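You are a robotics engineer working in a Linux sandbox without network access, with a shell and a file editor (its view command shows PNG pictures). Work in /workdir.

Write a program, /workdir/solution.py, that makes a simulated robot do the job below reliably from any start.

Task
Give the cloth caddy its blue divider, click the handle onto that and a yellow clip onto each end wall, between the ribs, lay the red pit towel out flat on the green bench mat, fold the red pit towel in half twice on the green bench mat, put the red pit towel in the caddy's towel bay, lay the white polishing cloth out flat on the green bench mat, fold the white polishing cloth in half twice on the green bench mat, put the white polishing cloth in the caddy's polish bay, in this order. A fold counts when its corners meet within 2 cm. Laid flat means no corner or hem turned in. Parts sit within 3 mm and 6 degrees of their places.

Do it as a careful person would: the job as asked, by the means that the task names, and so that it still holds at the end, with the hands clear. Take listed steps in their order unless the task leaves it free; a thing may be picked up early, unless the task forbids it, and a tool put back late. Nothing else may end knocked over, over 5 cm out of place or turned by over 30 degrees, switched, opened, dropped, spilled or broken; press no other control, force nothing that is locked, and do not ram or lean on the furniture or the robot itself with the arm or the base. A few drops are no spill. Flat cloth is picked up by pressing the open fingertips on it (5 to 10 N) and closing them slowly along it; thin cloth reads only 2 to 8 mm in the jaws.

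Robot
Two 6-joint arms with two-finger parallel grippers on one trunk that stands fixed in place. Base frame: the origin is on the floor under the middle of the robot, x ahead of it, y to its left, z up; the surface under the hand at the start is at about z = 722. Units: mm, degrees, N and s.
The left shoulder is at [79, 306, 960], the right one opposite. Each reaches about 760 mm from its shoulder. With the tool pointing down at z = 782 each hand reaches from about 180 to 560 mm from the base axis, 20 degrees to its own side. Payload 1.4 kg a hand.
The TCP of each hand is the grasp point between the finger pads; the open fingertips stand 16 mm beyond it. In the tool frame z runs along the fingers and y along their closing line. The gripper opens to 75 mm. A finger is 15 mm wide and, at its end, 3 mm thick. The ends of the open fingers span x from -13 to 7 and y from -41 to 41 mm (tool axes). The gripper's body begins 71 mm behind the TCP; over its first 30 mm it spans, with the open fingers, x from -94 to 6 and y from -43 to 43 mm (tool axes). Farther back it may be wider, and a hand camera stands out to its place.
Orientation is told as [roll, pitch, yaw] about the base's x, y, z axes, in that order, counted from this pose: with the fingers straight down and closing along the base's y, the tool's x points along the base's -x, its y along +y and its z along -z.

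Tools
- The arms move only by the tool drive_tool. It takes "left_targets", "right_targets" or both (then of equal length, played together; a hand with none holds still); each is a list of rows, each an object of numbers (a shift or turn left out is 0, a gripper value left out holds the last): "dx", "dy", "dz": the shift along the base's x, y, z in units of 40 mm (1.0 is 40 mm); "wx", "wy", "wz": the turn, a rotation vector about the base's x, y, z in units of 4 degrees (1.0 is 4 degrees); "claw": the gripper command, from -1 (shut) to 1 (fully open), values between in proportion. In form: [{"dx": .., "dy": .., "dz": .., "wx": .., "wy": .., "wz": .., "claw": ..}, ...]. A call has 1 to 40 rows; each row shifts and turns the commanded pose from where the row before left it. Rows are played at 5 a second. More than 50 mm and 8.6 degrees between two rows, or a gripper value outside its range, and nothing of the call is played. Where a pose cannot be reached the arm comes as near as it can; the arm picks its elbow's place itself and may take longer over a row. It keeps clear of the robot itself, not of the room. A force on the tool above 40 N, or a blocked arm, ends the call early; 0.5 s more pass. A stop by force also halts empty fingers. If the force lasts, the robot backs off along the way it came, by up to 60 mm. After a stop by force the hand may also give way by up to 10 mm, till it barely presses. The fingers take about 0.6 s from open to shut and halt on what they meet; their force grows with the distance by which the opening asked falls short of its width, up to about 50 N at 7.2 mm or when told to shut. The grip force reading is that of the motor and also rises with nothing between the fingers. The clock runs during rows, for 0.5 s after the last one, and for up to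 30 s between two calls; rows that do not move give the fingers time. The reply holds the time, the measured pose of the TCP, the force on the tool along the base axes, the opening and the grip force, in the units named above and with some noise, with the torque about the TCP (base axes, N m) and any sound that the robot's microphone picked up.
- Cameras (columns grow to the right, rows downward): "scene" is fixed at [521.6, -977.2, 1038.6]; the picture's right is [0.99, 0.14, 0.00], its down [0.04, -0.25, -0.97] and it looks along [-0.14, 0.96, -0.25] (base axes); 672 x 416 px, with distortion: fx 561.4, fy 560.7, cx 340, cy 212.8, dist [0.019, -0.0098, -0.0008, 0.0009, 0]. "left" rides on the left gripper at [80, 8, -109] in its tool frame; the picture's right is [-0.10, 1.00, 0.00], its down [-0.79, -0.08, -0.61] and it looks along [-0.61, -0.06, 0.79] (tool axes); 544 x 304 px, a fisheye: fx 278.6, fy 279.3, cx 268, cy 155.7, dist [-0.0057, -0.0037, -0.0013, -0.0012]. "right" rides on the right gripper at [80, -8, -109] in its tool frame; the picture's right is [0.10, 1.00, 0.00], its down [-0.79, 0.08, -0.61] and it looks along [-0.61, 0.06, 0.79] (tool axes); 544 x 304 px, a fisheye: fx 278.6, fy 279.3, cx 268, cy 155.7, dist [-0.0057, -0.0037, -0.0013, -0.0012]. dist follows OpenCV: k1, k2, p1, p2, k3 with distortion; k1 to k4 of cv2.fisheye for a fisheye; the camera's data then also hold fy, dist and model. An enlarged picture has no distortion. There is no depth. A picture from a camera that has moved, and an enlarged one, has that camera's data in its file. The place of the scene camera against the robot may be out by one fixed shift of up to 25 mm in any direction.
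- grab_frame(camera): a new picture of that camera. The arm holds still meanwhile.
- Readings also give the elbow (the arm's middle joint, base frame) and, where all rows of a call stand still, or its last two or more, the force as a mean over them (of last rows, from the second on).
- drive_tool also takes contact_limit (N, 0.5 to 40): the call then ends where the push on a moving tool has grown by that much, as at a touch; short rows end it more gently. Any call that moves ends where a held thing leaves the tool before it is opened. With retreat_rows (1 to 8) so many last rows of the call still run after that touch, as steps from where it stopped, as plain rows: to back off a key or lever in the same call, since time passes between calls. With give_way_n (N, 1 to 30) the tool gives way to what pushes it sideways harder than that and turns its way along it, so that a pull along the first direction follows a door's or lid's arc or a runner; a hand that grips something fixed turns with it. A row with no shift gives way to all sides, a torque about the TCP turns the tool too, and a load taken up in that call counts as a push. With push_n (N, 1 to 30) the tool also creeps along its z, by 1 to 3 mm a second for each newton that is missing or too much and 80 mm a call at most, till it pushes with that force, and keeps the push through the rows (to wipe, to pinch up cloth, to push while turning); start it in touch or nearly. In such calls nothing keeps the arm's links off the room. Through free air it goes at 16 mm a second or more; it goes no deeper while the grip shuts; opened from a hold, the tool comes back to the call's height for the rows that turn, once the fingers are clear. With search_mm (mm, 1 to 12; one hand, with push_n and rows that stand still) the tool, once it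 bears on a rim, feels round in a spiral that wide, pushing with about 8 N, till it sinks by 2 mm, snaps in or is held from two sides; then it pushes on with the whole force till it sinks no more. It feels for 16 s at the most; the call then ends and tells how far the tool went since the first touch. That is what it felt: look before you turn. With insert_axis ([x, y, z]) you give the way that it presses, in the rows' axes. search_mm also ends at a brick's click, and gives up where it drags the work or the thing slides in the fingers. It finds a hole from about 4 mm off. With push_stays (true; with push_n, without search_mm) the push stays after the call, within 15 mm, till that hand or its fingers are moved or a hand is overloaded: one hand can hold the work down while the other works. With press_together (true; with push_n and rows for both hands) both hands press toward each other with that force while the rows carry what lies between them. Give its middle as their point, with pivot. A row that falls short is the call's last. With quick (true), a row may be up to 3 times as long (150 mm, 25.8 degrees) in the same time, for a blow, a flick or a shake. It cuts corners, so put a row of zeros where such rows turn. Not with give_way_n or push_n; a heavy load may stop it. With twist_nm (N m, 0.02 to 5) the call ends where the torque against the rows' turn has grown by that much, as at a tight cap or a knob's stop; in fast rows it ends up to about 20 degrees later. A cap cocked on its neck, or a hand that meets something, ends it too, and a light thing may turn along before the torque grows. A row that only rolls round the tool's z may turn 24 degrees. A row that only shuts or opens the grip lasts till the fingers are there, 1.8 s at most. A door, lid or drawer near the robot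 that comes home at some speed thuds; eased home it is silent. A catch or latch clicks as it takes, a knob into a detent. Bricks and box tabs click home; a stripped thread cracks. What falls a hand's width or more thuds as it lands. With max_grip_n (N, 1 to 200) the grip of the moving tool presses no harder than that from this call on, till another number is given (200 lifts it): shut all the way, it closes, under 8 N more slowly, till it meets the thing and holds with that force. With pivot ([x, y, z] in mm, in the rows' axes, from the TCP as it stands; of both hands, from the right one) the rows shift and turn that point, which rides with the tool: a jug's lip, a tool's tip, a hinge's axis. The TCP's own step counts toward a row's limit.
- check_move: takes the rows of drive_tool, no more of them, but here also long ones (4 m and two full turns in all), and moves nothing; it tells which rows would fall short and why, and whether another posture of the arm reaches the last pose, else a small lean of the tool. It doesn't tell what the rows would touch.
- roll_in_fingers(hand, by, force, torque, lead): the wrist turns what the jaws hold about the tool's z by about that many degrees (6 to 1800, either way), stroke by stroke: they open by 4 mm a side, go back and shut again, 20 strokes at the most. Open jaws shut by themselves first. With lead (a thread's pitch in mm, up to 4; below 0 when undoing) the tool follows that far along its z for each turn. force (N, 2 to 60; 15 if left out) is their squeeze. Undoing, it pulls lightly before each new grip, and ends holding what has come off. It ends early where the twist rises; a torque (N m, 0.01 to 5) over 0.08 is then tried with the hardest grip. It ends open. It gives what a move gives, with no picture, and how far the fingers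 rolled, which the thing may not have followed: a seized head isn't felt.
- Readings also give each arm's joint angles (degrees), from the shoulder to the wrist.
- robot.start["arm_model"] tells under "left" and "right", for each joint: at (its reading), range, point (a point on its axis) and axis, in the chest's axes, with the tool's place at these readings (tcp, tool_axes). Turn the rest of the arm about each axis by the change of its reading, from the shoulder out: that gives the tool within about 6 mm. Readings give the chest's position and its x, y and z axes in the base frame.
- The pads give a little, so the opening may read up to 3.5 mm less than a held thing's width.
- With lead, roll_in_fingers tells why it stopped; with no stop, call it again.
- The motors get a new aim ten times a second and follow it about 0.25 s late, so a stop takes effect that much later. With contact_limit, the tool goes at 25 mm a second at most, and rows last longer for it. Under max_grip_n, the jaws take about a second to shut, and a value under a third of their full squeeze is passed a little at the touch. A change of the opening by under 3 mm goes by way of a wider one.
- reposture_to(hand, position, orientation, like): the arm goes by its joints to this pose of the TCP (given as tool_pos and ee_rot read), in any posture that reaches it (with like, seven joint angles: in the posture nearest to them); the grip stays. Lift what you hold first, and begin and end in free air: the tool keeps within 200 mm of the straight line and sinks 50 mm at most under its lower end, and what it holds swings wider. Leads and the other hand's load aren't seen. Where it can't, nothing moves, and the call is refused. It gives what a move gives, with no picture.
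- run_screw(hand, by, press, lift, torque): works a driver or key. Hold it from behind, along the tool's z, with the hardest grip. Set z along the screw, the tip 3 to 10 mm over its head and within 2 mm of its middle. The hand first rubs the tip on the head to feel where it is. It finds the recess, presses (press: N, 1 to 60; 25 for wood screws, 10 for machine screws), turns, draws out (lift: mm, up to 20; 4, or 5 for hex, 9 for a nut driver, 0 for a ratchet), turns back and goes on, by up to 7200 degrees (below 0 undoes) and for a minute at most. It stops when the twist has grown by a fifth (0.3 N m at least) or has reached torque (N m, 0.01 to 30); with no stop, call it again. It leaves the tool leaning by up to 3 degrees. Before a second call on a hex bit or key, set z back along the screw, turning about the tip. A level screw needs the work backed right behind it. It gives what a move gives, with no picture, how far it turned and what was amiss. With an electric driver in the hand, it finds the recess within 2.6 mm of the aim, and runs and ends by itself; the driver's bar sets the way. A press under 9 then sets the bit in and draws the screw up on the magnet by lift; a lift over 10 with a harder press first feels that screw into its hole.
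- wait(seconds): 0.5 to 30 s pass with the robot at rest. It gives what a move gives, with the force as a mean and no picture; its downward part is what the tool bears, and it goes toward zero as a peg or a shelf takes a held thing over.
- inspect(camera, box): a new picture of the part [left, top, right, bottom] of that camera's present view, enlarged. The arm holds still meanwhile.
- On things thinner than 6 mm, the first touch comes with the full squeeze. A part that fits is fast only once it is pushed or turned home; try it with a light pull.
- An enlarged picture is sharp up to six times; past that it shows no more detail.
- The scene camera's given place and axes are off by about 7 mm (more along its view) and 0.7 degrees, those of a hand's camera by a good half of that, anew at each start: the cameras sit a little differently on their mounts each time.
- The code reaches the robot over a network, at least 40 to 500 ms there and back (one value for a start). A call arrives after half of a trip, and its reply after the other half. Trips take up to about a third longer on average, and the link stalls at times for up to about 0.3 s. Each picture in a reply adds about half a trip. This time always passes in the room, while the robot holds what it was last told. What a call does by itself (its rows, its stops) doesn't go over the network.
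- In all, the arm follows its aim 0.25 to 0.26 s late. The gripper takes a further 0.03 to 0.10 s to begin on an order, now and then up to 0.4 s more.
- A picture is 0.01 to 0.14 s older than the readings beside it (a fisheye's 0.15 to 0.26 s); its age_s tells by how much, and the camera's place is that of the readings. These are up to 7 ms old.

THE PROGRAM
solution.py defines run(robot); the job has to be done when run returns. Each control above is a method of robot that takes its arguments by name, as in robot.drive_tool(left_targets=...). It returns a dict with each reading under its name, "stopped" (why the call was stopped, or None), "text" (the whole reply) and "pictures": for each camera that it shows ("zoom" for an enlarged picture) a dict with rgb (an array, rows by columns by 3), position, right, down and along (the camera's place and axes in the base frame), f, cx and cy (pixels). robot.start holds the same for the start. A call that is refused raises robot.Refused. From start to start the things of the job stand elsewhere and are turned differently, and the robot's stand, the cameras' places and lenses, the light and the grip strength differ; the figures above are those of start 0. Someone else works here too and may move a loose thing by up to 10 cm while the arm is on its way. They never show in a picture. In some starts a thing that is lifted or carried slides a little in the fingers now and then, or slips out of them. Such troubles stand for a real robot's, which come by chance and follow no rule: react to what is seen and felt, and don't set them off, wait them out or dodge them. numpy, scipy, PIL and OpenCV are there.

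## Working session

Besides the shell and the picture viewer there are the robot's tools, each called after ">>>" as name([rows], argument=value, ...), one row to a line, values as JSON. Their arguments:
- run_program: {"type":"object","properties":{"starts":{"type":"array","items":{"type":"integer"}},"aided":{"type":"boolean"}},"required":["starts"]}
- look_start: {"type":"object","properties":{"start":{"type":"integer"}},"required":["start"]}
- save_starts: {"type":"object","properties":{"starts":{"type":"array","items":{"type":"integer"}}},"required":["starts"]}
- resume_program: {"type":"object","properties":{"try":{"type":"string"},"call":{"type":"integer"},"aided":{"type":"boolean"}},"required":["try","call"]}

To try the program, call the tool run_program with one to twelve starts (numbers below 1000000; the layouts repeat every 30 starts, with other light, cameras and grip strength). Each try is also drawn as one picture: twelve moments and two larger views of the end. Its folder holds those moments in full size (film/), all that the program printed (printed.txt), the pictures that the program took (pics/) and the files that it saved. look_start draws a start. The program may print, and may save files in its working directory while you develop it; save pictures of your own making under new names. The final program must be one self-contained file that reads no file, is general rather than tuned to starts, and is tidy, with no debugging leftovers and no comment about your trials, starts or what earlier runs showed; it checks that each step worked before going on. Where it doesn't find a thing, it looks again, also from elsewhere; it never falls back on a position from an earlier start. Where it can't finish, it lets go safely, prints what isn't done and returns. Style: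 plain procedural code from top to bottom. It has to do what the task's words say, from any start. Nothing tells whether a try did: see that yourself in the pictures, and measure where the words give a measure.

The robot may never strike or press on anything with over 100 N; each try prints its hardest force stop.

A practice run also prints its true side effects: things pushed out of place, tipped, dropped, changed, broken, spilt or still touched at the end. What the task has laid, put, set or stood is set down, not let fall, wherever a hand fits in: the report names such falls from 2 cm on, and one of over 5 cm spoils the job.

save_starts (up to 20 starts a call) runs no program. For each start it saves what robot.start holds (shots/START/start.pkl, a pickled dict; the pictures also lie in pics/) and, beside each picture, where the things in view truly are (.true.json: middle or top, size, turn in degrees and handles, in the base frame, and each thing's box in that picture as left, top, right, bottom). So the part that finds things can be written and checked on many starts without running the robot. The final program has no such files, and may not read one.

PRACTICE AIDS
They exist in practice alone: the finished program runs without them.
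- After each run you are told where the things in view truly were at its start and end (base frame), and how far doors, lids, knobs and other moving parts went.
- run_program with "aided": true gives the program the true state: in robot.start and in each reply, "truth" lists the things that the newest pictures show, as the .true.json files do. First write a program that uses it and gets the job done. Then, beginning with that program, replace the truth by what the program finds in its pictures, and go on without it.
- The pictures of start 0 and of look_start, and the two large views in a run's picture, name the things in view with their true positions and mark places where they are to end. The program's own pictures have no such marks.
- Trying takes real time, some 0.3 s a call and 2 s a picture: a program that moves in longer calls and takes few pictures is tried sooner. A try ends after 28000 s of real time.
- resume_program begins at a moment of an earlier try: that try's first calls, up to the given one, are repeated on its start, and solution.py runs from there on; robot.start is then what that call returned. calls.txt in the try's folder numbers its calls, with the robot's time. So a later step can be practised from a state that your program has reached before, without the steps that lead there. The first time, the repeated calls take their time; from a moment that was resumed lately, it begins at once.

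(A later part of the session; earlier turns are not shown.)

```bash
cd /workdir && sed -n 520,780p src/d_cloth.py
```

```text
    count, apart = len(shape['outline']), length(first['point'] - second['point'])
    arc, share = wrap(second['index'] - first['index'], count), apart / cloth['side']
    between = sum(tip['likeness'] for tip in tips_seen if 0 < wrap(tip['index'] - first['index'], count) / arc < 1)
    corners = first['likeness'] * second['likeness'] + 0.25 * max(first['likeness'], second['likeness'])
    return corners * np.interp(share, [0.3, 0.9, 0.99, 1.05, 1.2, 1.5], [0.25, 0.75, 1, 1, 0.1, 0.05]) / (between + min(abs(arc) / apart, 2))


def choose_corners(cloth, shape):
    """The pinches on the two tips that are likeliest to be the ends of one hem, or None."""
    tips_seen = cloth_tips(shape)
    note_tips(cloth, tips_seen)
    pairs = [(hem_merit(cloth, shape, tips_seen, left, right), left, right) for left in tips_seen for right in tips_seen
             if length(left['point'] - right['point']) > 95 and abs(wrap(bearing(left['point'] - right['point']) - 110)) < 100]
    best, ways = (0.02, None), {}
    for merit, left, right in sorted(pairs, key=lambda pair: -pair[0]):
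        if merit <= best[0]:
            break
        line, options = unit(left['point'] - right['point']), []
        for hand, tip in zip(SIDE, (left, right)):
            if (hand, tip['index']) not in ways:
                ways[hand, tip['index']] = tip_pinches(hand, shape, tip)
            options.append([])
            for pinch in ways[hand, tip['index']]:
                spin = wrap(bearing(-pinch['pose'][1][:, 0]) + 90 - bearing(line) - outward(hand, work_spot() + 115 * SIDE[hand] * NORTH))
                options[-1].append(dict(pinch, cost=pinch['cost'] + 4 * (pinch['pose'][1][:, 1] @ line) ** 2 + max(0, abs(spin) - 102) / 15))
        cost, pinches = best_pair(*options)
        merit *= np.exp(-max(0, cost - 4) / 14) if pinches else 0
        if merit > best[0]:
            best = merit, pinches
            note('pair', merit, cost, left['id'], right['id'])
    return best[1]


def stretch(middle, rotations, width, most):
    """Draws the hands apart until the cloth between them is taut. Gives their distance then."""
    across = frame('mat')[1][:, 1]
    for _ in range(9):
        width = min(width + 26, most)
        carry_cloth({hand: (middle + SIDE[hand] * across * width / 2, rotations[hand]) for hand in SIDE}, 9)
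        play()
        apart = length(tips('left') - tips('right'))
        if apart < width - 11 or width == most or not all(has_cloth(hand) for hand in SIDE):
            break
    return apart


def spread(cloth, shape, pinches):
    """Lifts the cloth by two tips, stretches it between the hands and lays it on the mat. Gives the side that was held, if it was a hem.

    Springy cloth is turned over, so that the pinched hem ends on top and flips open."""
    left, right = (pinch['tip'] for pinch in pinches)
    ahead, across = frame('mat')[1][:, 0], frame('mat')[1][:, 1]
    swing = yaw(bearing(across) - bearing(left - right))
    away = (swing @ (pinches[0]['inward'] + pinches[1]['inward']) @ ahead < -0.2) != cloth['springy']
    way = ahead if away else -ahead
    if not pinch_up(pinches):
        return None
    rotations = {pinch['hand']: swing @ pinch['pose'][1] for pinch in pinches}
    width, slack = length(tips('left') - tips('right')), cloth['side'] - length(left - right)
    if shape['open'] > 0.7 and slack < 12:
        width += min(slack, 4)
    else:
        width, middle = max(120, width - 8), work_spot() - 30 * way + 280 * UP
        shift_hands(SIDE, np.clip(shape['middle'] - (left + right) / 2, -50, 50) * FLAT + 130 * UP)
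        carry_cloth({hand: (middle + SIDE[hand] * across * width / 2, rotations[hand]) for hand in SIDE})
        width = stretch(middle, rotations, width, cloth['side'] + 30) - 2
    inset = np.mean([abs(swing @ (pinch['inner'] - pinch['tip']) @ ahead) for pinch in pinches])
    note('spread', width, inset, 'away', away, round(bearing(left - right)))
    if not all(has_cloth(hand) for hand in SIDE):
        put_back(list(SIDE))
        return None
    if width > cloth['side'] + 6:
        ends = {hand: (work_spot() + yaw(15) @ (SIDE[hand] * across * width / 2 - 60 * ahead) + 22 * UP, yaw(15) @ rotations[hand]) for hand in SIDE}
        if lay(ends, -yaw(15) @ ahead, 0.8 * cloth['side'], 30):
            drop_cloth(list(SIDE), 36, -12 * ahead)
        return None
    middle = on_mat(np.clip((430 if away else 412) - frame('mat')[0][0], -24, 24), 5, 20) + way * (cloth['side'] / 2 - inset - 10)
    if not lay({hand: (middle + SIDE[hand] * across * width / 2, rotations[hand]) for hand in SIDE}, way, cloth['side'] - inset, 65):
        return None
    note_held('placed', pinches)
    drop_cloth(list(SIDE), 32, (50 if cloth['springy'] else 28) * way)
    return 1 + 2 * away if width > 205 else None


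def wipes(hand, start, stroke):
    """The ways to press the shut fingertips on a point and draw them by a stroke, each with its cost. A stroke ends short of the caddy."""
    found, shape, boxes = [], upper_hand(hand, 0), obstacles()
    if not in_caddy(start):
        toward = frame('caddy')[1][:, 1]
        stroke = stroke - np.clip(local(frame('caddy'), start + stroke)[1] + CADDY[1] / 2 + 30, 0, max(0, stroke @ toward)) * toward
    for angle in outward(hand, start) + np.array([0, 45, 70, 90, 110, 135]):
        for touch in touches(hand, start - 2 * yaw(angle)[:, 0], start + 2 * yaw(angle)[:, 0]):
            cost, beyond = (strain(hand, shifted(touch['pose'], stroke + more * unit(stroke)), shape, boxes)[0] for more in (0, 22))
            if cost < 120:
                found.append(dict(touch, stroke=stroke, cost=touch['cost'] + cost / 30 + np.sqrt(beyond) / 5))
    return found


def choose_wipes(starts, strokes):
    """The wipes for one or two strokes. Where two hands don't fit, the strokes are shortened, or else one hand works in the middle."""
    left = int((starts[-1] - starts[0]) @ [-0.4, 1, 0] > 0)
    for share in (1, 0.75, 0.55) if len(starts) == 2 else ():
        _, pair = best_pair(wipes('left', starts[left], share * strokes[left]), wipes('right', starts[1 - left], share * strokes[1 - left]))
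        if pair:
            return pair
    hands = SIDE if local(frame('mat'), starts[0])[1] > MAT[1] / 2 else ['right']
    return sorted((touch for hand in hands for touch in wipes(hand, starts.mean(0), strokes.mean(0))), key=lambda touch: touch['cost'])[:1]


def draw_along(starts, strokes, force=3.5):
    """Presses on the cloth at one or two points and draws it by a stroke at each. A hand that sticks eases its pressure."""
    chosen = choose_wipes(np.array(starts), np.broadcast_to(strokes * FLAT, np.shape(starts)))
    strokes = {touch['hand']: touch['stroke'] for touch in chosen}
    note_wipe(chosen)
    if not chosen or not approach(chosen):
        return
    shift_hands(strokes, -11 * UP, 5, push=-force * UP)
    play()
    ends = {hand: tips(hand) + stroke + 0.7 * force * unit(stroke) for hand, stroke in strokes.items()}
    before = dict.fromkeys(strokes, np.inf)
    for attempt in range(10):
        rests, aims = {hand: (ends[hand] - tips(hand)) * FLAT for hand in strokes}, {}
        note_stroke(attempt, rests, strokes)
        for hand, rest in rests.items():
            lag, left = (place(goal(hand), TIP) - tips(hand)) * FLAT, rest @ unit(strokes[hand])
            if left > 2 + 0.04 * length(strokes[hand]):
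                ends[hand] += UP * (before[hand] - left < min(8, left / 2))
                before[hand], S['push'][hand] = left, force * (0.9 * unit(strokes[hand]) - UP)
                aims[hand] = at_height(tips(hand) + (lag + rest) * min(1, 52 / length(lag + rest)), ends[hand][2]), goal(hand)[1]
        if aims:
            carry_cloth(aims, 11)
        if not aims or not play():
            break
    for hand in strokes:
        relax(hand)
    shift_hands(strokes, 10 * UP)
    shift_hands(strokes, 40 * UP, 25)
    play()


def shortfalls(cloth, shape):
    """The open cloth's corners, and for each side its outward direction and by how much it may be turned in."""
    outline = shape['outline']
    corners = outermost(shape, four_sides(shape)[0])
    angle = wrap(cv2.minAreaRect(np.float32(outline[:, :2]))[2], 90)
    normals = np.array([yaw(angle + quarter)[:, 0] for quarter in (90, 180, 270, 0)])
    reaches, marks = outline @ normals.T, length(outline - corners[:, None]).argmin(1)
    hems = [np.roll(reaches[:, side], -marks[side])[:(marks[(side + 1) % 4] - marks[side]) % len(outline) + 1] for side in range(4)]
    narrowness = np.maximum(0, cloth['side'] - 2 - reaches.max(0) - np.roll(reaches.max(0), 2))
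    return corners, normals, reaches.max(0) - [hem.min() for hem in hems] + narrowness


def room_beyond(shape, way, overhang):
    """How far the cloth can be drawn along a way before its hem overhangs the mat by so much or leaves the hands' reach."""
    room = MAT[:2] @ np.abs(way[:2]) / 2 / np.abs(way[:2]).sum() + overhang - ((shape['outline'] - on_mat(0, 0)) @ way).max()
    return min(room, shape['outline'][:, 0].min() - 250) if way[0] < -0.7 else room


def pull_out(cloth, shape, side, least):
    """Draws the cloth by the corners of one side, at least so far and on toward the middle of the mat. That pulls ridges out."""
    corners = outermost(shape, four_sides(shape)[0])
    ends, others, way = corners[[side, (side + 1) % 4]], corners[[side - 1, side - 2]], frame('mat')[1] @ yaw(90 + 90 * side)[:, 0]
    starts = [pinch_point(shape, corner, np.zeros(3), 13) for corner in ends]
    if all(start is not None for start in starts):
        along, now = np.cross(UP, way), ends @ way
        line = max(now.mean() + least, work_spot() @ way + cloth['side'] / 2, (others @ way).max() + cloth['side'] + 6)
        shifts = np.maximum(min(line, now.max() + room_beyond(shape, way, 14 if least else -2)) - now, 3)
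        across = np.clip((work_spot() - ends.mean(0)) @ along, -shifts.min() / 3, shifts.min() / 3)
        slack = np.clip(cloth['side'] + 1 - length(ends[1] - ends[0]), 0, 24)
        draw_along(starts, np.outer(shifts, way) + np.outer([across - slack / 2, across + slack / 2], along))


def push_in(shape, side, gap, distance):
    """Draws the cloth inward from behind a hem. That unrolls the hem if it is tucked under, and leaves a ridge to be pulled out."""
    corners = outermost(shape, four_sides(shape)[0])
    ends, others = corners[[side, (side + 1) % 4]], corners[[side - 1, side - 2]]
    inward = unit((others - ends).sum(0))
    starts = (ends + (gap + 42) * unit(others - ends) + 20 * unit(ends[::-1] - ends)) * FLAT + MAT_TOP * UP
    draw_along(starts, distance * inward)


def tidy(cloth, shape, suspicion):
    """Works on the side of the open cloth that seems most turned in, and suspects that side less afterwards."""
    _, normals, gaps = shortfalls(cloth, shape)
    side = np.argmax(gaps + suspicion)
    distance, suspicion[side] = np.clip(2 * gaps[side] + 14, 30, 80), -8
    room = room_beyond(shape, -normals[side], 14)
    note('tidy', gaps, side, distance, room)
    if room > 0.9 * distance:
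        pull_out(cloth, shape, (side + 2) % 4, min(room, distance + 10))
    else:
        push_in(shape, side, gaps[side], distance)
    shape = see_cloth(cloth, work_spot())
    if not lies_flat(cloth, shape):
        pull_out(cloth, shape, side, 0)
        shape = see_cloth(cloth, work_spot())
    return shape


def unevenness(cloth, shape, blunt):
    """How far the outline is from that of the flat cloth: up to 1 with no corner or hem turned in. Blunt: by how much a corner may be."""
    corners, stray = four_sides(shape)
    points = outermost(shape, corners)
    sharpness = [max([bend for bend, point in zip(bends(shape['outline'], 12), shape['outline']) if length(point - corner) < 6]) for corner in points]
    note('uneven', sides_of(points), length(points[:2] - points[2:]), np.array(sharpness))
    return max((1 - shape['open']) / 0.05, stray / 11, (cloth['side'] - sides_of(points).min()) / 12, (90 - min(sharpness)) / blunt)


def on_the_mat(shape):
    return (np.abs(local(frame('mat'), shape['outline'])[:, :2]) < MAT[:2] / 2 + 5).all()


def lies_flat(cloth, shape, efforts=0):
    """Whether the cloth lies flat on the mat. What outlasts many efforts is taken for a lasting kink, so the test eases with them."""
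    return shape['open'] > 0.9 and on_the_mat(shape) and unevenness(cloth, shape, min(28 + 5 * efforts, 50)) < min(1 + 0.06 * efforts, 1.3)


def nearly_flat(cloth, shape):
    """Whether the cloth lies open and about square on the mat, so that drawing it along may do the rest."""
    if shape['open'] < 0.7 or length((shape['middle'] - on_mat(0, 0)) * FLAT) > 80:
        return False
    corners, normals, gaps = shortfalls(cloth, shape)
    return gaps.max() < 62 and abs(bearing(normals[3])) < 18 and four_sides(shape)[1] < 24


def misplacement(shape):
    """The side by which to draw the open cloth toward its working place, or None if it lies near enough."""
    x, y, _ = work_spot() - shape['middle']
    excess = np.array([y - 24, -x - 24, -y - 14, x - 30])
    return excess.argmax() if excess.max() > 0 else None


def lay_flat(cloth, shape):
    """Works on the cloth until it lies open and flat on the mat. Gives its map."""
    suspicion, tidied, efforts, stalled, before = np.zeros(4), 0, 0, 0, 0
    for attempt in range(26):
        if lies_flat(cloth, shape, efforts):
            if misplacement(shape) is None:
                return shape
            pull_out(cloth, shape, misplacement(shape), 0)
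            shape = see_cloth(cloth, work_spot())
            continue
        note_attempt(attempt, shape)
        if S['reply']['time_s'] > PATIENCE:
            raise RuntimeError('the job has taken too long')
        if tidied < 3 + (shape['open'] > 0.95) and nearly_flat(cloth, shape):
            shape, tidied, efforts = tidy(cloth, shape, suspicion), tidied + 1, efforts + 1
            continue
        stalled = stalled + (1 if shape['open'] < 0.62 else 0.7) if shape['open'] < min(before + 0.06, 0.85) else 0
        tidied, before, near = 0, shape['open'], work_spot()
        pinches = stalled < 2 and choose_corners(cloth, shape)
        if pinches:
            suspicion = 8.0 * (np.arange(4) == spread(cloth, shape, pinches))
        elif length(shape['middle'] - work_spot()) > 210:
            pull_in(cloth, shape)
            near, before = (2 * near + shape['middle']) / 3, 0
        else:
            drag_out(cloth, shape)
            before = 0
        shape = see_cloth(cloth, near)
    raise RuntimeError(f"the {cloth['name']} would not lie flat")
```

```bash
cd /workdir && ls runs/026_start164 | head -20; cat cl.sh; cat src/dbg.py | head -130; cat src/e16.py
```

```text
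calls.txt
film
film.png
log.pkl
log.txt
pics
printed.txt
solution.py
#!/bin/bash
# compact cloth log
grep -v "locate\|fingertips\| lifted \|hardest press" runs/$1/log.txt | sed -e 's/ hand out of reach, approached as far as the arm can: row [0-9]* (/ OOR /g; s/the arm would meet the //g; s/lay_flat>//; s/, /,/g' | cut -c1-${2:-150}
import pickle, time, os, threading, traceback, sys
cv2.setNumThreads(1)
np.set_printoptions(suppress=True,linewidth=200,precision=1,floatmode='fixed')
V={};LOG=[];VIEWS=[];TRUTH={};T0=time.time()
START=int(os.getcwd().split('start')[-1].split('_')[0])
def log(*a):
    with open('log.txt','a') as f: print(len(LOG),*[round(x,2) if isinstance(x,float) else {k:round(float(y),2) for k,y in x.items()} if isinstance(x,dict) else x for x in a],file=f)
class Spy:
    def __init__(s,robot): s.r=robot;s.start=robot.start;s.Refused=robot.Refused;s.note(robot.start)
    def note(s,r):
        for n in {t['name'] for t in r.get('truth',[])}: TRUTH[n]=[t for t in r['truth'] if t['name']==n]
    def __getattr__(s,name):
        def f(**k):
            t=time.time();r=getattr(s.r,name)(**k);s.note(r)
            d={a:b for a,b in r.items() if a!='pictures'}
            who='>'.join(x.name for x in traceback.extract_stack()[:-1] if x.name in globals() and x.name not in('run','main','play','look'))
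            LOG.append((name,k,d,dict(S['command']),who,time.time()-t,{h:goal(h) for h in SIDE},S['calibration'].copy()))
            if 'left_tool_pos' in r:
                x=[l for l in r['text'].split('\n') if l and not l.startswith(('left_','right_','chest','time','left joints','right joints','stops so'))]
                if x and not all('mean' in l for l in x): log('TEXT',who,x)
            return r
        return f
def note(*a): log(*a)
NAMES={'clip':'yellow label clip','handle':'carrying handle','divider':'blue divider'}
def true_part(name,near):
    c=TRUTH['cloth caddy'][0];C=(np.array(c['centre'])*FLAT,yaw(c['yaw']+90))
    t=min(TRUTH[NAMES[name]],key=lambda t:length(local(C,t['centre'])-near))
    return local(C,t['centre']),t['yaw']-c['yaw']-90,t.get('tilt')
def note_part(views,name,pose,share):
    for v in views: v.setdefault('parts',[]).append((name,pose))
    q=compose(invert(frame('caddy')),pose);x=[q[0]]
    if NAMES[name] in TRUTH: p,a,t=true_part(name,q[0]);x=['err',q[0]-p,wrap(bearing(q[1][:,0])-a,180),'tilt',t,np.degrees(np.arccos(min(1,q[1][2,2])))]
    log('fit',name,share,*x)
def note_truth(what,name,seat,felt):
    x=[]
    if NAMES[name] in TRUTH: p,a,t=true_part(name,seat[0]);x=['true',p-seat[0],wrap(a-90,180),t]
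    log(what,name,'felt',felt,*x)
def note_carries(cs):
    for c in cs: log('carry',c['hand'],c['name'],'cost',c['cost'],'w',c['width'],'tilt',np.degrees(np.arcsin(-c['grip'][1][2,0])),place(c['grip'],TIP),c['target'][0])
_look=look
def look(hand,box=AHEAD):
    v=_look(hand,box);v['call']=len(LOG);v['who']=LOG[-1][4];v['gap']=opening(hand);v['tools']={h:tool(h) for h in SIDE}
    flush();VIEWS.append(v);return v
def flush():
    for i,v in enumerate(VIEWS):
        if 'rgb' in v and i<len(VIEWS)-2: VIEWS[i]={a:b for a,b in v.items() if a not in('rgb','hidden')}
    if VIEWS: VIEWS[-1].setdefault('cal',S['calibration'].copy())
def dump():
    flush();pickle.dump((LOG,[{a:b for a,b in v.items() if a not in('rgb','hidden')} for v in VIEWS],{k:v for k,v in S.items() if k not in('robot','reply')}),open('log.pkl','wb'))
def run(robot):
    def dog(): log('WATCHDOG'); dump(); os._exit(3)
    t=threading.Timer(LIMIT,dog); t.daemon=True; t.start()
    try: main(Spy(robot))
    except Exception: log('EXC',traceback.format_exc()[-700:])
    finally: log('END sim',S['reply']['time_s'],'real',time.time()-T0,'cpu',time.process_time()); dump(); t.cancel()
def offset(): return frame('mat')[0]-np.array(TRUTH['green bench mat'][0]['top'])*FLAT if 'green bench mat' in TRUTH else frame('caddy')[0]-np.array(TRUTH['cloth caddy'][0]['centre'])*FLAT
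def own(cloth): return np.array(TRUTH[cloth['name']][0]['own_corners'])+offset()
def note_cloth(cloth,what):
    S['robot'].grab_frame(camera='scene');log_cloth(cloth,what)
def log_cloth(cloth,what):
    t=TRUTH[cloth['name']][0];c=own(cloth)
    log(what,'open',t['lies_open'],'top',t['top_z'],'own',(c-on_mat(0,0)).round().astype(int).tolist(),'d',[int(length((c[i]-c[j])*FLAT)) for i,j in((0,1),(1,2),(2,3),(3,0),(0,2),(1,3))])
def note_shape(cloth,shape):
    S['cloth']=cloth;c,s=four_sides(shape);shape['view']['cloth']=dict(cloth,own=own(cloth),outline=shape['outline'],truth=TRUTH[cloth['name']][0]);shape['view']['pinches']=S['pinched']=[]
    log('SHAPE',shape['open'],shape['whole'],'stray',float(s),sides_of(c));log_cloth(cloth,'  true')
RNG=np.random.default_rng(START)
def rel(p): return (np.array(p)-on_mat(0,0)).round().astype(int).tolist()
def note_pressed(*a): pass
def note_scene(): S['robot'].grab_frame(camera='scene')
def note_pinch(what,ps):
    if what=='shut': S['pinched']+=[(p['inner'],p['outer']) for p in ps]
    for p in ps:
        h=p['hand'];o=unit((p['outer']-p['inner'])*FLAT);d=tips(h)-p['inner']
        if what=='shut': log(what,h,'open',opening(h),'tilt',round(np.degrees(np.arccos(min(1,-p['pose'][1][2,2])))),'dir',round(bearing(o)),'off',np.array([d@o,np.cross(o,d)[2],tips(h)[2]-724]),'Fz',S['reply'][h+'_wrist_force'][2],S['reply'][h+'_grasp_force'])
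    if what!='shut': log(what,[opening(p['hand']) for p in ps],rel(own(S['cloth'])))
def note_held(what,ps,*a): log(what,[(rel(tips(p['hand'])),opening(p['hand'])) for p in ps],'own',rel(own(S['cloth'])),*a)
def note_tips(cloth,ts):
    c=own(cloth)
    for t in ts:
        d=length((c-t['point'])*FLAT);t['id']=int(d.argmin()) if d.min()<24 else -1
    log('tips',[(t['id'],round(float(t['likeness']),1)) for t in ts])
def note_pair(a,b):
    return V.get('oracle',0)*((a['id']>=0)+(b['id']>=0)+2*(min(a['id'],b['id'])>=0 and (a['id']-b['id'])%2)-1)
def note_style(p,line):
    o=unit(p['outer']-p['inner']);w={'along':line,'across':np.cross(line,UP),'diag':p['inward'],'trans':np.cross(p['inward'],UP)}[V['style']]
    return 5*(1-(o@w)**2)
def note_attempt(n,shape):
    if 'draw' in V: V['draw'](n,shape)
def restore(robot,run,call):
    L,_,st=pickle.load(open(f'/workdir/runs/{run}/log.pkl','rb'));S.clear();S.update(st);e=L[call-1]
    k=max(i for i in range(call) if 'left_tool_pos' in L[i][2])
    for x in L[:call]: robot.note(x[2])
    S.update(robot=robot,reply=L[k][2],command=dict(e[3]),calibration=e[7].copy(),queue={h:[] for h in SIDE},pinched=[],held={})
    S['reply']=robot.wait(seconds=0.5)
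    for h in SIDE:
        c=S['command'][h];forget_command(h);S['command'][h]=c;S['claw'][h]=opening(h)
def oc(cloth): return np.array(TRUTH[cloth['name']][0]['own_corners'])
def note_wipe(ps):
    S['pinched']+=[(p['inner'],p['inner']+p['stroke']) for p in ps];log('wipe',[(p['hand'][0],rel(p['inner'])[:2],p['stroke'][:2].round().tolist(),round(np.degrees(np.arccos(min(1,-p['pose'][1][2,2]))))) for p in ps])
def gaps_now(cloth,n):
    c=oc(cloth);d=length((c[:,None]-c)*FLAT)
    return d.max() if n==2 else min(max(d[0,1],d[2,3]),max(d[1,2],d[3,0]))
def note_stroke(n,rests,strokes): log('  rest',n,*[np.array([rests[h]@unit(strokes[h]),np.cross(unit(strokes[h]),rests[h])[2],tips(h)[2]-724]) for h in rests])
MOCK='mock' in os.getcwd()
def note_trouble(): log('TROUBLE',traceback.format_exc()[-600:])
def note_bay(view,shows,rim): view['bay']=(np.packbits(shows>0),rim,own(S['cloth']))
def note_fold(cloth):
    V['T']=list(np.argsort(own(cloth)[:,0])[:2]);log('===== fold',cloth['colour'],S['reply']['time_s'],cloth['aim'])
def note_hems(cloth,top,bot,shape):
    u=unit((top[1]-top[0])*FLAT);B=np.c_[np.cross(u,UP),u];o=own(cloth);est=(bot-top)@B
    T=sorted(V['T'],key=lambda i:o[i]@u);Bo=sorted(set(range(4))-set(T),key=lambda i:o[i]@u);V['order']=[Bo[1],T[1],T[0],Bo[0]]
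    if MOCK: V['mockn']=V.get('mockn',0)+1;top[:]=bot-np.outer([[25,12],[-15,5],[0,0]][(V['mockn']-1)%3],B[:,0])
    log('HEMS est',*est,'true',*((o[Bo]-o[T])@B))
def note_stack(cloth,what,shape=None,points=None,gap=0,stroke=None):
    w=-frame('mat')[1][:,1];o=own(cloth)[V['order']];B=np.c_[w,np.cross(w,UP)];f=lambda P:''.join('(%d,%d)'%tuple(p) for p in (np.reshape(P,(-1,3))@B).round());x=[]
    if what=='strip': log('===== fold2',S['reply']['time_s'],cloth['bite'],list(cloth['fold'].values()));return
    if shape: shape['view']['cloth']['order']=list(V['order']);x=['est %d'%gap,f(points-o[0]),'stroke',f(stroke)]
    log('STACK',what,'gap',round(gaps_now(cloth,2)),f(o[1:]-o[0]),'z',(o[:,2]-724).round().astype(int),TRUTH[cloth['name']][0]['lies_open'],*x)
if MOCK:
    _plan=plan
    def plan(hand,pose=None,claw=None,step=35,rows=None,push=None): _plan(hand,pose,claw,step,rows,None if S['held'] else push)
LIMIT=3300
FULL=(179,175,164,183,156)
class Late(Exception): pass
def late(t):
    if time.time()-T0>t or S['reply']['time_s']>t*.55: raise Late()
def draw(n,shape):
    late(2900 if START in FULL else 2700);log('--- op',n,S['reply']['time_s'])
def trial(cloth):
    S['cloth']=cloth;shape=see_cloth(cloth,on_mat(70,-250));w=-frame('mat')[1][:,1];ch=lambda *a:a[RNG.integers(len(a))]
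    for round_ in range(6):
        shape=lay_flat(cloth,shape);log('FLAT');late(2850)
        cloth['fold'].update(rise=ch(4,7),depth=ch(44,56));cloth['bite']=cloth['fold']['depth']-13
        shape,gap=fold_twice(cloth,shape);log('GAP',float(gap))
        for n in range(4):
            if not MOCK and not(shape['open']<.33 and gaps_now(cloth,2)<42): break
            late(3150);real=time.time()-T0>2500 and n>1 or time.time()-T0>2950 or MOCK and n==3
            cloth['lift']=dict(along=ch(36,62),depth=ch(28,40,54),rise=ch(4,8),shift=ch(.7,1,1.3),force=ch(5,8),high=ch(0,10),share=ch(.1,.5),order=[1,0,3,2])
            log('===== stow',S['reply']['time_s'],list(cloth['lift'].values())[:-1],n,int(real));note_stack(cloth,'before')
            if real:
                cloth['bay']='towel';stow(cloth,shape,w,bay_of(cloth));note_stack(cloth,'stowed');log('SETTLE',settle(cloth));note_stack(cloth,'settled');return
            b=on_mat(np.clip(410-frame('mat')[0][0],-60,25),-40,0);stow(cloth,shape,w,b);shape=see_cloth(cloth,b,4);note_stack(cloth,'stowed');log('VIRTUAL',(shape['middle']-b)[:2],(shape['outline']-b).min(0)[:2],(shape['outline']-b).max(0)[:2])
        late(2500);log('===== unfold',S['reply']['time_s'])
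        if shape['open']<.7: drag_out(cloth,shape,on_mat(-120,-160));shape=see_cloth(cloth,work_spot())
def main(robot):
    begin(robot);survey();V.update(draw=draw)
    try:
        if START in FULL:
            try:
                clear_way();change_to('right');calibrate_on('right', 'caddy', [(190, -20, 40)], False)
                for h,n,e in(('right','divider',0),('left','handle',0),('left','clip',-1),('left','clip',1)):
                    log('=====',n,e,S['reply']['time_s']);mount(h,n,e)
            except RuntimeError: note_trouble();S['held']={};S['queue']={h:[] for h in SIDE}
            log('===== assembled',S['reply']['time_s']);S['squeeze']=22
            for cloth in (TOWEL,POLISHER): put_away(cloth);note_stack(cloth,'settled');log('===== done',S['reply']['time_s'])
            for h in SIDE: park(h);play()
        else:
            S['squeeze']=22;S['holder']=((on_mat(190,75,30),np.eye(3)),np.array([30.,180,64]))
            S['fitted']=[((np.array([0,0,746.]),yaw(90)),PLATE),((np.array([0,0,777.]),yaw(90)),TAB),((np.array([0,0,788.]),yaw(90)),SIZE['handle'])]
            trial(POLISHER)
    except Late: log('LATE')
```

```bash
cd /workdir && for s in 164 175 156 179 183; do echo "=== $s"; grep -E "=====|STACK (before|stowed|fold|seen|settled)|Error|stow " runs/026_start$s/log.txt | cut -c1-150 | grep -v "===== \(divider\|handle\|clip\)" | head -40; done
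```

```text
=== 164
229 ===== assembled 321.9
285 ===== fold red 493.0 (-5, -11)
296 ===== fold2 527.0 55 [56, 56, 8.4, 1.3, 8]
302 STACK fold gap 18 (3,-8)(4,-10)(-12,-13) z [ 3 11 20 24] 0.27
305 STACK seen gap 18 (3,-8)(4,-10)(-12,-13) z [ 3 11 20 24] 0.27 est 17 (-1,2)(2,-6)(5,-12)(-11,-12)(5,-12)(-4,-2) stroke (4,2)
308 stow 6.3 right [-0.1 -1.0  0.0] 102.88
311 STACK stowed gap 78 (52,-20)(76,-13)(77,-11) z [ 5  5  6 35] 0.25
313 STACK settled gap 78 (52,-20)(76,-13)(77,-11) z [ 5  5  6 35] 0.25
313 ===== done 577.7
357 ===== fold white 695.9 (-2, -9)
384 ===== fold2 745.1 43 [56, 56, 4.5, 1, 8]
391 STACK fold gap 15 (-4,2)(3,-1)(-12,1) z [ 1  3 14 14] 0.26
399 STACK seen gap 14 (-4,2)(3,-1)(-11,2) z [ 1  3 13 13] 0.26 est 15 (5,2)(4,2)(0,3)(-10,3)(5,-3)(3,-1) stroke (14,0)
407 STACK seen gap 15 (5,2)(15,-1)(3,3) z [ 1  3 14 12] 0.26 est 14 (5,2)(5,2)(17,-3)(3,4)(17,-3)(13,-1) stroke (2,0)
410 stow 3.0 left [-0.0  1.0  0.0] 119.6
413 STACK stowed gap 66 (40,-48)(41,18)(17,14) z [ 3  5 -1  5] 0.3
433 STACK settled gap 66 (31,-9)(43,41)(-18,15) z [3 3 9 4] 0.28
433 ===== done 862.6
=== 175
180 ===== assembled 265.2
229 ===== fold red 409.9 (-5, -11)
254 ===== fold2 456.3 55 [56, 56, 8.4, 1.3, 8]
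260 STACK fold gap 27 (-5,-6)(8,-8)(-17,2) z [ 3  9 16 27] 0.26
263 STACK seen gap 27 (-5,-6)(8,-8)(-17,2) z [ 3  9 17 27] 0.26 est 27 (-7,2)(-5,-7)(10,-11)(-15,1)(10,-11)(-5,-2) stroke (0,0)
346 ===== fold red 761.8 (-5, -11)
371 ===== fold2 814.0 55 [56, 56, 8.4, 1.3, 8]
378 STACK fold gap 26 (-3,-5)(2,-2)(-24,-2) z [ 5 14 20 27] 0.28
381 STACK seen gap 26 (-3,-5)(2,-2)(-24,-2) z [ 5 14 20 27] 0.28 est 25 (-7,1)(-4,-5)(5,-6)(-21,-2)(5,-6)(3,-3) stroke (0,0)
432 ===== fold red 975.4 (-5, -11)
444 ===== fold2 1005.5 55 [56, 56, 8.4, 1.3, 8]
451 STACK fold gap 26 (0,-3)(4,1)(-22,3) z [ 5 11 19 28] 0.27
454 STACK seen gap 26 (0,-3)(4,1)(-22,3) z [ 5 11 19 28] 0.27 est 23 (-1,1)(2,-5)(5,-2)(-18,3)(5,-2)(5,-1) stroke (0,0)
531 ===== fold red 1239.4 (-5, -11)
559 ===== fold2 1298.6 55 [56, 56, 8.4, 1.3, 8]
570 STACK fold gap 17 (3,-3)(1,-8)(-13,-9) z [ 4  8 17 25] 0.26
573 STACK seen gap 17 (3,-3)(1,-8)(-13,-9) z [ 4  8 17 25] 0.26 est 18 (3,-2)(4,0)(2,-8)(-13,-8)(2,-6)(-2,-2) stroke (14,2)
580 STACK seen gap 16 (13,-3)(13,-9)(-1,-8) z [ 4  5 23 28] 0.27 est 15 (1,-2)(12,-1)(15,-9)(2,-9)(15,-10)(10,-5) stroke (-2,2)
583 stow 2.13 right [-0.0 -1.0  0.0] 105.38
586 STACK stowed gap 74 (61,2)(74,8)(71,11) z [ 5  5 12 34] 0.29
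595 STACK settled gap 89 (63,2)(89,7)(85,8) z [ 7  5 18 40] 0.26
595 ===== done 1375.9
=== 156
165 ===== assembled 248.6
197 ===== fold red 334.8 (-5, -11)
220 ===== fold2 384.4 55 [56, 56, 8.4, 1.3, 8]
227 STACK fold gap 14 (2,-7)(4,2)(-10,-1) z [ 5 10 16 24] 0.27
230 STACK seen gap 14 (2,-7)(4,2)(-10,-1) z [ 5 10 16 24] 0.27 est 13 (-4,1)(2,-7)(4,2)(-9,2)(4,-1)(3,1) stroke (4,0)
233 stow 4.26 right [-0.0 -1.0  0.0] 94.38
236 STACK stowed gap 19 (5,-4)(3,6)(-11,7) z [ 5  9 14 29] 0.26
238 STACK settled gap 19 (5,-4)(3,6)(-11,7) z [ 5  9 14 29] 0.26
238 ===== done 433.8
281 ===== fold white 552.5 (-2, -9)
306 ===== fold2 603.0 43 [56, 56, 4.5, 1, 8]
312 STACK fold gap 23 (4,-1)(7,4)(-10,-12) z [ 1  2 12 27] 0.26
317 STACK seen gap 19 (4,-1)(7,4)(-5,-11) z [ 1  2 12 22] 0.26 est 16 (3,-3)(4,1)(8,3)(-7,-5)(8,3)(7,3) stroke (10,2)
325 STACK seen gap 15 (4,0)(9,4)(0,-8) z [ 1  3  7 22] 0.26 est 10 (3,-3)(4,1)(9,3)(-1,-2)(9,3)(9,3) stroke (2,2)
328 stow 2.03 right [-0.0  1.0  0.0] 113.28
331 STACK stowed gap 140 (39,-134)(58,-78)(-3,-34) z [ 3 38 22 23] 0.3
351 STACK settled gap 157 (43,-128)(-4,-39)(-58,-8) z [ 3 39  4 14] 0.3
351 ===== done 713.3
=== 179
238 ===== assembled 386.1
256 ===== fold red 442.7 (-5, -11)
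276 ===== fold2 491.4 55 [56, 56, 8.4, 1.3, 8]
284 STACK fold gap 22 (-3,2)(5,-1)(-17,1) z [ 4 10 16 23] 0.26
287 STACK seen gap 22 (-3,2)(5,-1)(-17,1) z [ 4 10 16 23] 0.26 est 22 (-4,5)(-3,0)(5,-3)(-16,4)(5,-3)(3,0) stroke (0,0)
338 ===== fold red 673.6 (-5, -11)
363 ===== fold2 728.8 55 [56, 56, 8.4, 1.3, 8]
374 STACK fold gap 23 (-5,0)(-1,-4)(-22,5) z [ 4 10 24 29] 0.26
377 STACK seen gap 23 (-5,0)(-1,-4)(-22,5) z [ 4 10 24 29] 0.26 est 23 (-3,3)(-1,-1)(-2,4)(-20,4)(1,-5)(-3,-1) stroke (6,0)
483 ===== fold red 1084.4 (-5, -11)
534 ===== fold2 1200.9 55 [56, 56, 8.4, 1.3, 8]
545 STACK fold gap 84 (17,-9)(-45,0)(-61,23) z [ 8  6 34 22] 0.25
=== 183
212 ===== assembled 378.6
236 ===== fold red 458.4 (-5, -11)
259 ===== fold2 522.8 55 [56, 56, 8.4, 1.3, 8]
266 STACK fold gap 22 (1,-9)(11,-6)(-11,-3) z [ 4  9 14 23] 0.27
269 STACK seen gap 22 (1,-9)(11,-6)(-11,-3) z [ 4  9 14 23] 0.27 est 20 (-2,3)(2,-8)(11,-9)(-9,-5)(11,-9)(9,-6) stroke (0,0)
309 ===== fold red 676.5 (-5, -11)
356 ===== fold2 789.3 55 [56, 56, 8.4, 1.3, 8]
367 STACK fold gap 173 (19,-10)(-52,-12)(-139,60) z [ 3  3 43  6] 0.36
406 ===== fold red 957.2 (-5, -11)
426 ===== fold2 1012.5 55 [56, 56, 8.4, 1.3, 8]
433 STACK fold gap 25 (-5,-4)(-6,-2)(-25,4) z [ 6 14 22 19] 0.28
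436 STACK seen gap 25 (-5,-4)(-6,-2)(-25,4) z [ 6 14 22 19] 0.28 est 24 (-1,3)(0,-3)(-5,3)(-23,3)(-2,-2)(-5,0) stroke (20,-4)
444 STACK seen gap 16 (10,-11)(9,-9)(-5,-5) z [ 6 13 22 23] 0.28 est 19 (-1,3)(12,-7)(12,-4)(-3,-4)(12,-12)(-3,0) stroke (0,4)
499 ===== fold red 1207.3 (-5, -11)
528 ===== fold2 1274.4 55 [56, 56, 8.4, 1.3, 8]
535 STACK fold gap 25 (-3,-1)(3,0)(-22,3) z [ 3 10 20 22] 0.27
538 STACK seen gap 25 (-3,-1)(3,0)(-22,3) z [ 3 10 20 22] 0.27 est 24 (-2,3)(2,-2)(-3,3)(-21,3)(3,-4)(2,-1) stroke (18,0)
545 STACK seen gap 25 (6,-4)(18,-7)(-6,-1) z [ 3 10 20 23] 0.28 est 23 (-3,3)(12,-5)(18,-8)(-4,-1)(18,-8)(17,-7) stroke (-2,0)
```

```bash
cd /workdir && for s in 151 157 161 153 167 170 230; do echo "=== $s"; grep -E "===== (stow|fold2)|STACK (before|stowed|fold|settled)|Error" runs/026_start$s/log.txt | cut -c1-110 | head -40; done
```

```text
=== 151
96 ===== fold2 213.4 31 [56, 44, 7, 1, 8]
105 STACK fold gap 30 (3,0)(-26,8)(-19,-1) z [3 5 3 4] 0.26
111 ===== stow 246.7 [62, 40, 8, 1.3, 5, 10, 0.5] 0 0
111 STACK before gap 20 (4,0)(-13,10)(-4,7) z [3 5 8 2] 0.26
121 STACK stowed gap 128 (-30,-103)(43,-85)(-4,22) z [14  1  1  1] 0.26
251 ===== fold2 621.1 31 [56, 44, 4, 1, 8]
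258 STACK fold gap 18 (4,-5)(-6,-1)(-14,-4) z [1 2 9 9] 0.27
273 ===== stow 667.6 [36, 28, 4, 0.7, 8, 0, 0.1] 0 0
273 STACK before gap 12 (5,-5)(-5,1)(-5,-6) z [ 1  3  9 10] 0.27
281 STACK stowed gap 39 (-1,12)(-28,19)(-36,16) z [ 1  1 11  9] 0.23
281 ===== stow 689.5 [62, 40, 4, 0.7, 5, 10, 0.1] 1 0
281 STACK before gap 39 (-1,12)(-28,19)(-36,16) z [ 1  1 11  9] 0.23
291 STACK stowed gap 130 (-2,-66)(22,-92)(-31,27) z [ 5  1  9 14] 0.24
424 ===== fold2 1079.8 31 [56, 44, 7, 1, 8]
431 STACK fold gap 29 (3,2)(-11,-23)(-13,-3) z [ 1  3 14  9] 0.26
446 ===== stow 1127.3 [36, 40, 4, 1, 8, 0, 0.5] 0 0
446 STACK before gap 26 (5,1)(-3,-22)(-3,4) z [ 1  1 14  8] 0.25
454 STACK stowed gap 25 (2,-1)(13,-15)(5,9) z [ 3  1 22 11] 0.23
454 ===== stow 1149.7 [62, 54, 8, 0.7, 8, 10, 0.1] 1 0
454 STACK before gap 25 (2,-1)(13,-15)(5,9) z [ 3  1 22 11] 0.23
462 STACK stowed gap 38 (10,15)(38,5)(29,25) z [ 4  3 18 15] 0.23
462 ===== stow 1170.8 [36, 28, 4, 0.7, 5, 10, 0.1] 2 1
462 STACK before gap 38 (10,15)(38,5)(29,25) z [ 4  3 18 15] 0.23
468 STACK stowed gap 34 (3,11)(24,14)(6,33) z [ 3  6 24 15] 0.22
470 STACK settled gap 34 (3,11)(24,14)(6,33) z [ 3  6 24 15] 0.22
=== 157
128 ===== fold2 296.6 31 [56, 44, 4, 1, 8]
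139 STACK fold gap 162 (2,-7)(-9,-18)(-159,10) z [3 3 5 3] 0.31
216 ===== fold2 518.4 43 [56, 56, 7, 1, 8]
225 STACK fold gap 19 (2,-1)(-12,9)(-15,8) z [ 1  7 11 12] 0.27
237 ===== stow 571.0 [36, 40, 4, 0.7, 5, 0, 0.1] 0 0
237 STACK before gap 12 (9,-6)(4,-5)(4,-11) z [ 1  6 13 14] 0.27
245 STACK stowed gap 23 (15,-6)(18,-14)(3,-10) z [ 1  7 14  9] 0.27
245 ===== stow 592.2 [62, 40, 4, 0.7, 8, 10, 0.5] 1 0
245 STACK before gap 23 (15,-6)(18,-14)(3,-10) z [ 1  7 14  9] 0.27
253 STACK stowed gap 39 (-7,8)(0,-14)(-37,-1) z [ 1 12 21 13] 0.26
253 ===== stow 614.1 [62, 40, 8, 0.7, 8, 0, 0.1] 2 0
253 STACK before gap 39 (-7,8)(0,-14)(-37,-1) z [ 1 12 21 13] 0.26
261 STACK stowed gap 128 (-26,-121)(32,-119)(-25,-5) z [1 4 2 9] 0.28
346 ===== fold2 890.3 31 [56, 44, 4, 1, 8]
352 STACK fold gap 135 (-1,-6)(-9,-4)(-130,35) z [6 7 6 6] 0.32
490 ===== fold2 1291.3 31 [56, 44, 7, 1, 8]
497 STACK fold gap 60 (-8,-4)(-19,-57)(-23,-34) z [ 5 10 11  6] 0.26
=== 161
107 ===== fold2 268.3 31 [56, 44, 7, 1, 8]
114 STACK fold gap 176 (-4,-3)(-15,-38)(-153,-86) z [1 5 5 1] 0.29
187 ===== fold2 504.0 43 [56, 56, 7, 1, 8]
198 STACK fold gap 25 (11,-6)(-14,-3)(-14,-9) z [ 1  2  9 14] 0.27
205 ===== stow 550.7 [36, 28, 4, 0.7, 5, 10, 0.1] 0 0
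205 STACK before gap 22 (11,-5)(-10,2)(-8,1) z [ 1  2  8 14] 0.27
213 STACK stowed gap 30 (9,7)(-20,1)(-16,6) z [ 1  1  8 11] 0.27
213 ===== stow 576.0 [36, 28, 8, 1, 5, 0, 0.1] 1 0
213 STACK before gap 30 (9,7)(-20,1)(-16,6) z [ 1  1  8 11] 0.27
221 STACK stowed gap 29 (14,5)(-14,-1)(-13,5) z [ 1  1 10 12] 0.27
221 ===== stow 598.7 [62, 40, 4, 1.3, 5, 10, 0.1] 2 0
221 STACK before gap 29 (14,5)(-14,-1)(-13,5) z [ 1  1 10 12] 0.27
231 STACK stowed gap 166 (-77,-68)(11,-143)(-25,19) z [6 1 4 8] 0.26
338 ===== fold2 951.8 31 [56, 44, 7, 1, 8]
345 STACK fold gap 25 (-8,4)(-8,7)(-23,10) z [ 1 12 15  7] 0.27
364 ===== stow 1003.9 [62, 40, 4, 0.7, 5, 10, 0.5] 0 0
364 STACK before gap 14 (4,-4)(10,-6)(-4,-3) z [ 1  9 15 10] 0.26
372 STACK stowed gap 13 (-3,2)(-8,-9)(-6,-11) z [ 1 12 22 23] 0.25
372 ===== stow 1029.1 [36, 28, 4, 1.3, 5, 0, 0.1] 1 0
372 STACK before gap 13 (-3,2)(-8,-9)(-6,-11) z [ 1 12 22 23] 0.25
380 STACK stowed gap 17 (2,7)(5,5)(-10,-2) z [ 1  7 10  9] 0.25
380 ===== stow 1051.3 [36, 40, 8, 0.7, 8, 10, 0.5] 2 0
380 STACK before gap 17 (2,7)(5,5)(-10,-2) z [ 1  7 10  9] 0.25
388 STACK stowed gap 19 (-8,-1)(-3,-6)(-14,-13) z [ 1 12 17 10] 0.26
388 ===== stow 1074.8 [62, 40, 4, 1.3, 5, 10, 0.1] 3 0
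388 STACK before gap 19 (-8,-1)(-3,-6)(-14,-13) z [ 1 12 17 10] 0.26
396 STACK stowed gap 29 (-10,-6)(0,-22)(-11,-27) z [ 3 11 16 10] 0.26
=== 153
131 ===== fold2 323.2 43 [56, 56, 7, 1, 8]
142 STACK fold gap 20 (-2,-1)(-2,5)(-19,6) z [ 1  8 15 17] 0.26
155 ===== stow 370.1 [62, 40, 8, 0.7, 5, 10, 0.5] 0 0
155 STACK before gap 18 (9,-12)(13,-12)(0,-10) z [ 1  7 16 16] 0.27
163 STACK stowed gap 136 (-27,-78)(22,-111)(-15,20) z [ 1  1  1 10] 0.23
265 ===== fold2 667.9 43 [56, 56, 4, 1, 8]
274 STACK fold gap 20 (-5,-3)(-1,1)(-19,5) z [ 1  3 14 13] 0.26
287 ===== stow 718.4 [62, 40, 4, 1.3, 8, 0, 0.5] 0 0
287 STACK before gap 14 (-3,-2)(8,-4)(-6,-1) z [ 1  3 11 14] 0.26
295 STACK stowed gap 20 (14,4)(19,6)(2,9) z [ 1  7 14 20] 0.25
295 ===== stow 739.2 [36, 28, 4, 1.3, 8, 0, 0.5] 1 0
295 STACK before gap 20 (14,4)(19,6)(2,9) z [ 1  7 14 20] 0.25
303 STACK stowed gap 36 (25,8)(28,18)(-8,21) z [ 1  4 22  8] 0.25
303 ===== stow 761.0 [36, 54, 8, 1, 5, 0, 0.5] 2 0
303 STACK before gap 36 (25,8)(28,18)(-8,21) z [ 1  4 22  8] 0.25
311 STACK stowed gap 71 (-1,-4)(1,0)(-69,13) z [1 4 5 3] 0.24
458 ===== fold2 1190.9 31 [56, 44, 7, 1, 8]
465 STACK fold gap 47 (-5,-2)(12,-23)(-22,10) z [ 7  7  7 15] 0.27
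480 ===== stow 1234.1 [36, 28, 8, 1.3, 5, 10, 0.5] 0 1
480 STACK before gap 37 (-1,-4)(18,-27)(-9,-1) z [ 6  6  1 20] 0.26
486 STACK stowed gap 47 (17,-11)(31,-5)(-11,15) z [ 6  4  7 19] 0.24
488 STACK settled gap 47 (17,-11)(31,-5)(-11,15) z [ 6  4  7 19] 0.24
=== 167
286 ===== fold2 885.1 31 [56, 44, 7, 1, 8]
293 STACK fold gap 23 (0,-6)(-12,9)(-22,-7) z [ 4  4  1 22] 0.27
306 ===== stow 937.9 [62, 40, 8, 1, 8, 0, 0.1] 0 0
306 STACK before gap 25 (1,-4)(-10,19)(-16,4) z [ 2  3  1 22] 0.27
314 STACK stowed gap 33 (28,-1)(31,10)(13,1) z [ 3  1  1 23] 0.22
314 ===== stow 962.4 [62, 54, 4, 1.3, 5, 0, 0.5] 1 0
314 STACK before gap 33 (28,-1)(31,10)(13,1) z [ 3  1  1 23] 0.22
322 STACK stowed gap 31 (20,12)(24,19)(-3,12) z [ 3  1  1 22] 0.23
322 ===== stow 986.3 [62, 54, 4, 0.7, 5, 10, 0.5] 2 0
322 STACK before gap 31 (20,12)(24,19)(-3,12) z [ 3  1  1 22] 0.23
330 STACK stowed gap 33 (9,23)(17,28)(-5,26) z [ 1  1  1 30] 0.22
330 ===== stow 1011.0 [62, 54, 8, 1.3, 5, 0, 0.5] 3 0
330 STACK before gap 33 (9,23)(17,28)(-5,26) z [ 1  1  1 30] 0.22
338 STACK stowed gap 23 (12,13)(16,17)(-7,15) z [ 8  1  1 26] 0.21
=== 170
134 ===== fold2 365.9 43 [56, 56, 7, 1, 8]
141 STACK fold gap 31 (2,-3)(-15,5)(-26,10) z [ 3  4 22 22] 0.27
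153 ===== stow 412.7 [62, 54, 4, 1.3, 5, 10, 0.1] 0 0
153 STACK before gap 13 (9,-9)(3,-10)(-4,-10) z [ 5  3 20 24] 0.27
161 STACK stowed gap 15 (-2,6)(-4,-2)(-15,3) z [ 2  3 22 22] 0.24
161 ===== stow 433.3 [36, 54, 8, 1, 5, 0, 0.1] 1 0
161 STACK before gap 15 (-2,6)(-4,-2)(-15,3) z [ 2  3 22 22] 0.24
169 STACK stowed gap 16 (8,5)(5,-3)(-8,3) z [ 2  1 26 24] 0.25
169 ===== stow 453.9 [36, 40, 4, 1.3, 8, 10, 0.5] 2 0
169 STACK before gap 16 (8,5)(5,-3)(-8,3) z [ 2  1 26 24] 0.25
177 STACK stowed gap 17 (4,10)(4,1)(-12,6) z [ 2  4 29 33] 0.25
177 ===== stow 475.4 [62, 54, 4, 1, 5, 0, 0.1] 3 0
177 STACK before gap 17 (4,10)(4,1)(-12,6) z [ 2  4 29 33] 0.25
185 STACK stowed gap 17 (4,8)(6,-5)(-11,-1) z [ 3  4 31 38] 0.24
345 ===== fold2 1015.5 31 [56, 44, 7, 1, 8]
354 STACK fold gap 23 (-2,-3)(-11,-6)(-23,-3) z [ 1 12 23 30] 0.26
359 ===== stow 1049.0 [62, 40, 4, 0.7, 5, 0, 0.5] 0 0
359 STACK before gap 18 (-2,-2)(-9,-5)(-18,-2) z [ 1 12 22 28] 0.26
367 STACK stowed gap 30 (8,9)(2,8)(-22,4) z [ 1 21 32 36] 0.25
367 ===== stow 1071.6 [62, 54, 4, 1.3, 8, 10, 0.5] 1 0
367 STACK before gap 30 (8,9)(2,8)(-22,4) z [ 1 21 32 36] 0.25
375 STACK stowed gap 44 (14,39)(16,41)(-4,37) z [ 5  5 15 30] 0.23
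=== 230
95 ===== fold2 235.7 31 [56, 44, 7, 1, 8]
105 STACK fold gap 9 (-1,-2)(3,3)(-4,-2) z [ 5  5 17 24] 0.26
110 ===== stow 270.7 [62, 40, 4, 1.3, 5, 10, 0.1] 0 0
110 STACK before gap 8 (-1,-2)(4,4)(-1,1) z [ 5  6 13 15] 0.26
118 STACK stowed gap 17 (-1,9)(6,16)(-4,14) z [ 3  1 13 12] 0.25
118 ===== stow 292.4 [36, 40, 8, 1, 8, 10, 0.5] 1 0
118 STACK before gap 17 (-1,9)(6,16)(-4,14) z [ 3  1 13 12] 0.25
126 STACK stowed gap 114 (-67,-61)(46,-44)(-22,14) z [8 1 1 3] 0.25
    raise RuntimeError(f"the {cloth['name']} would not lie flat")
RuntimeError: the white polishing cloth would not lie flat
```

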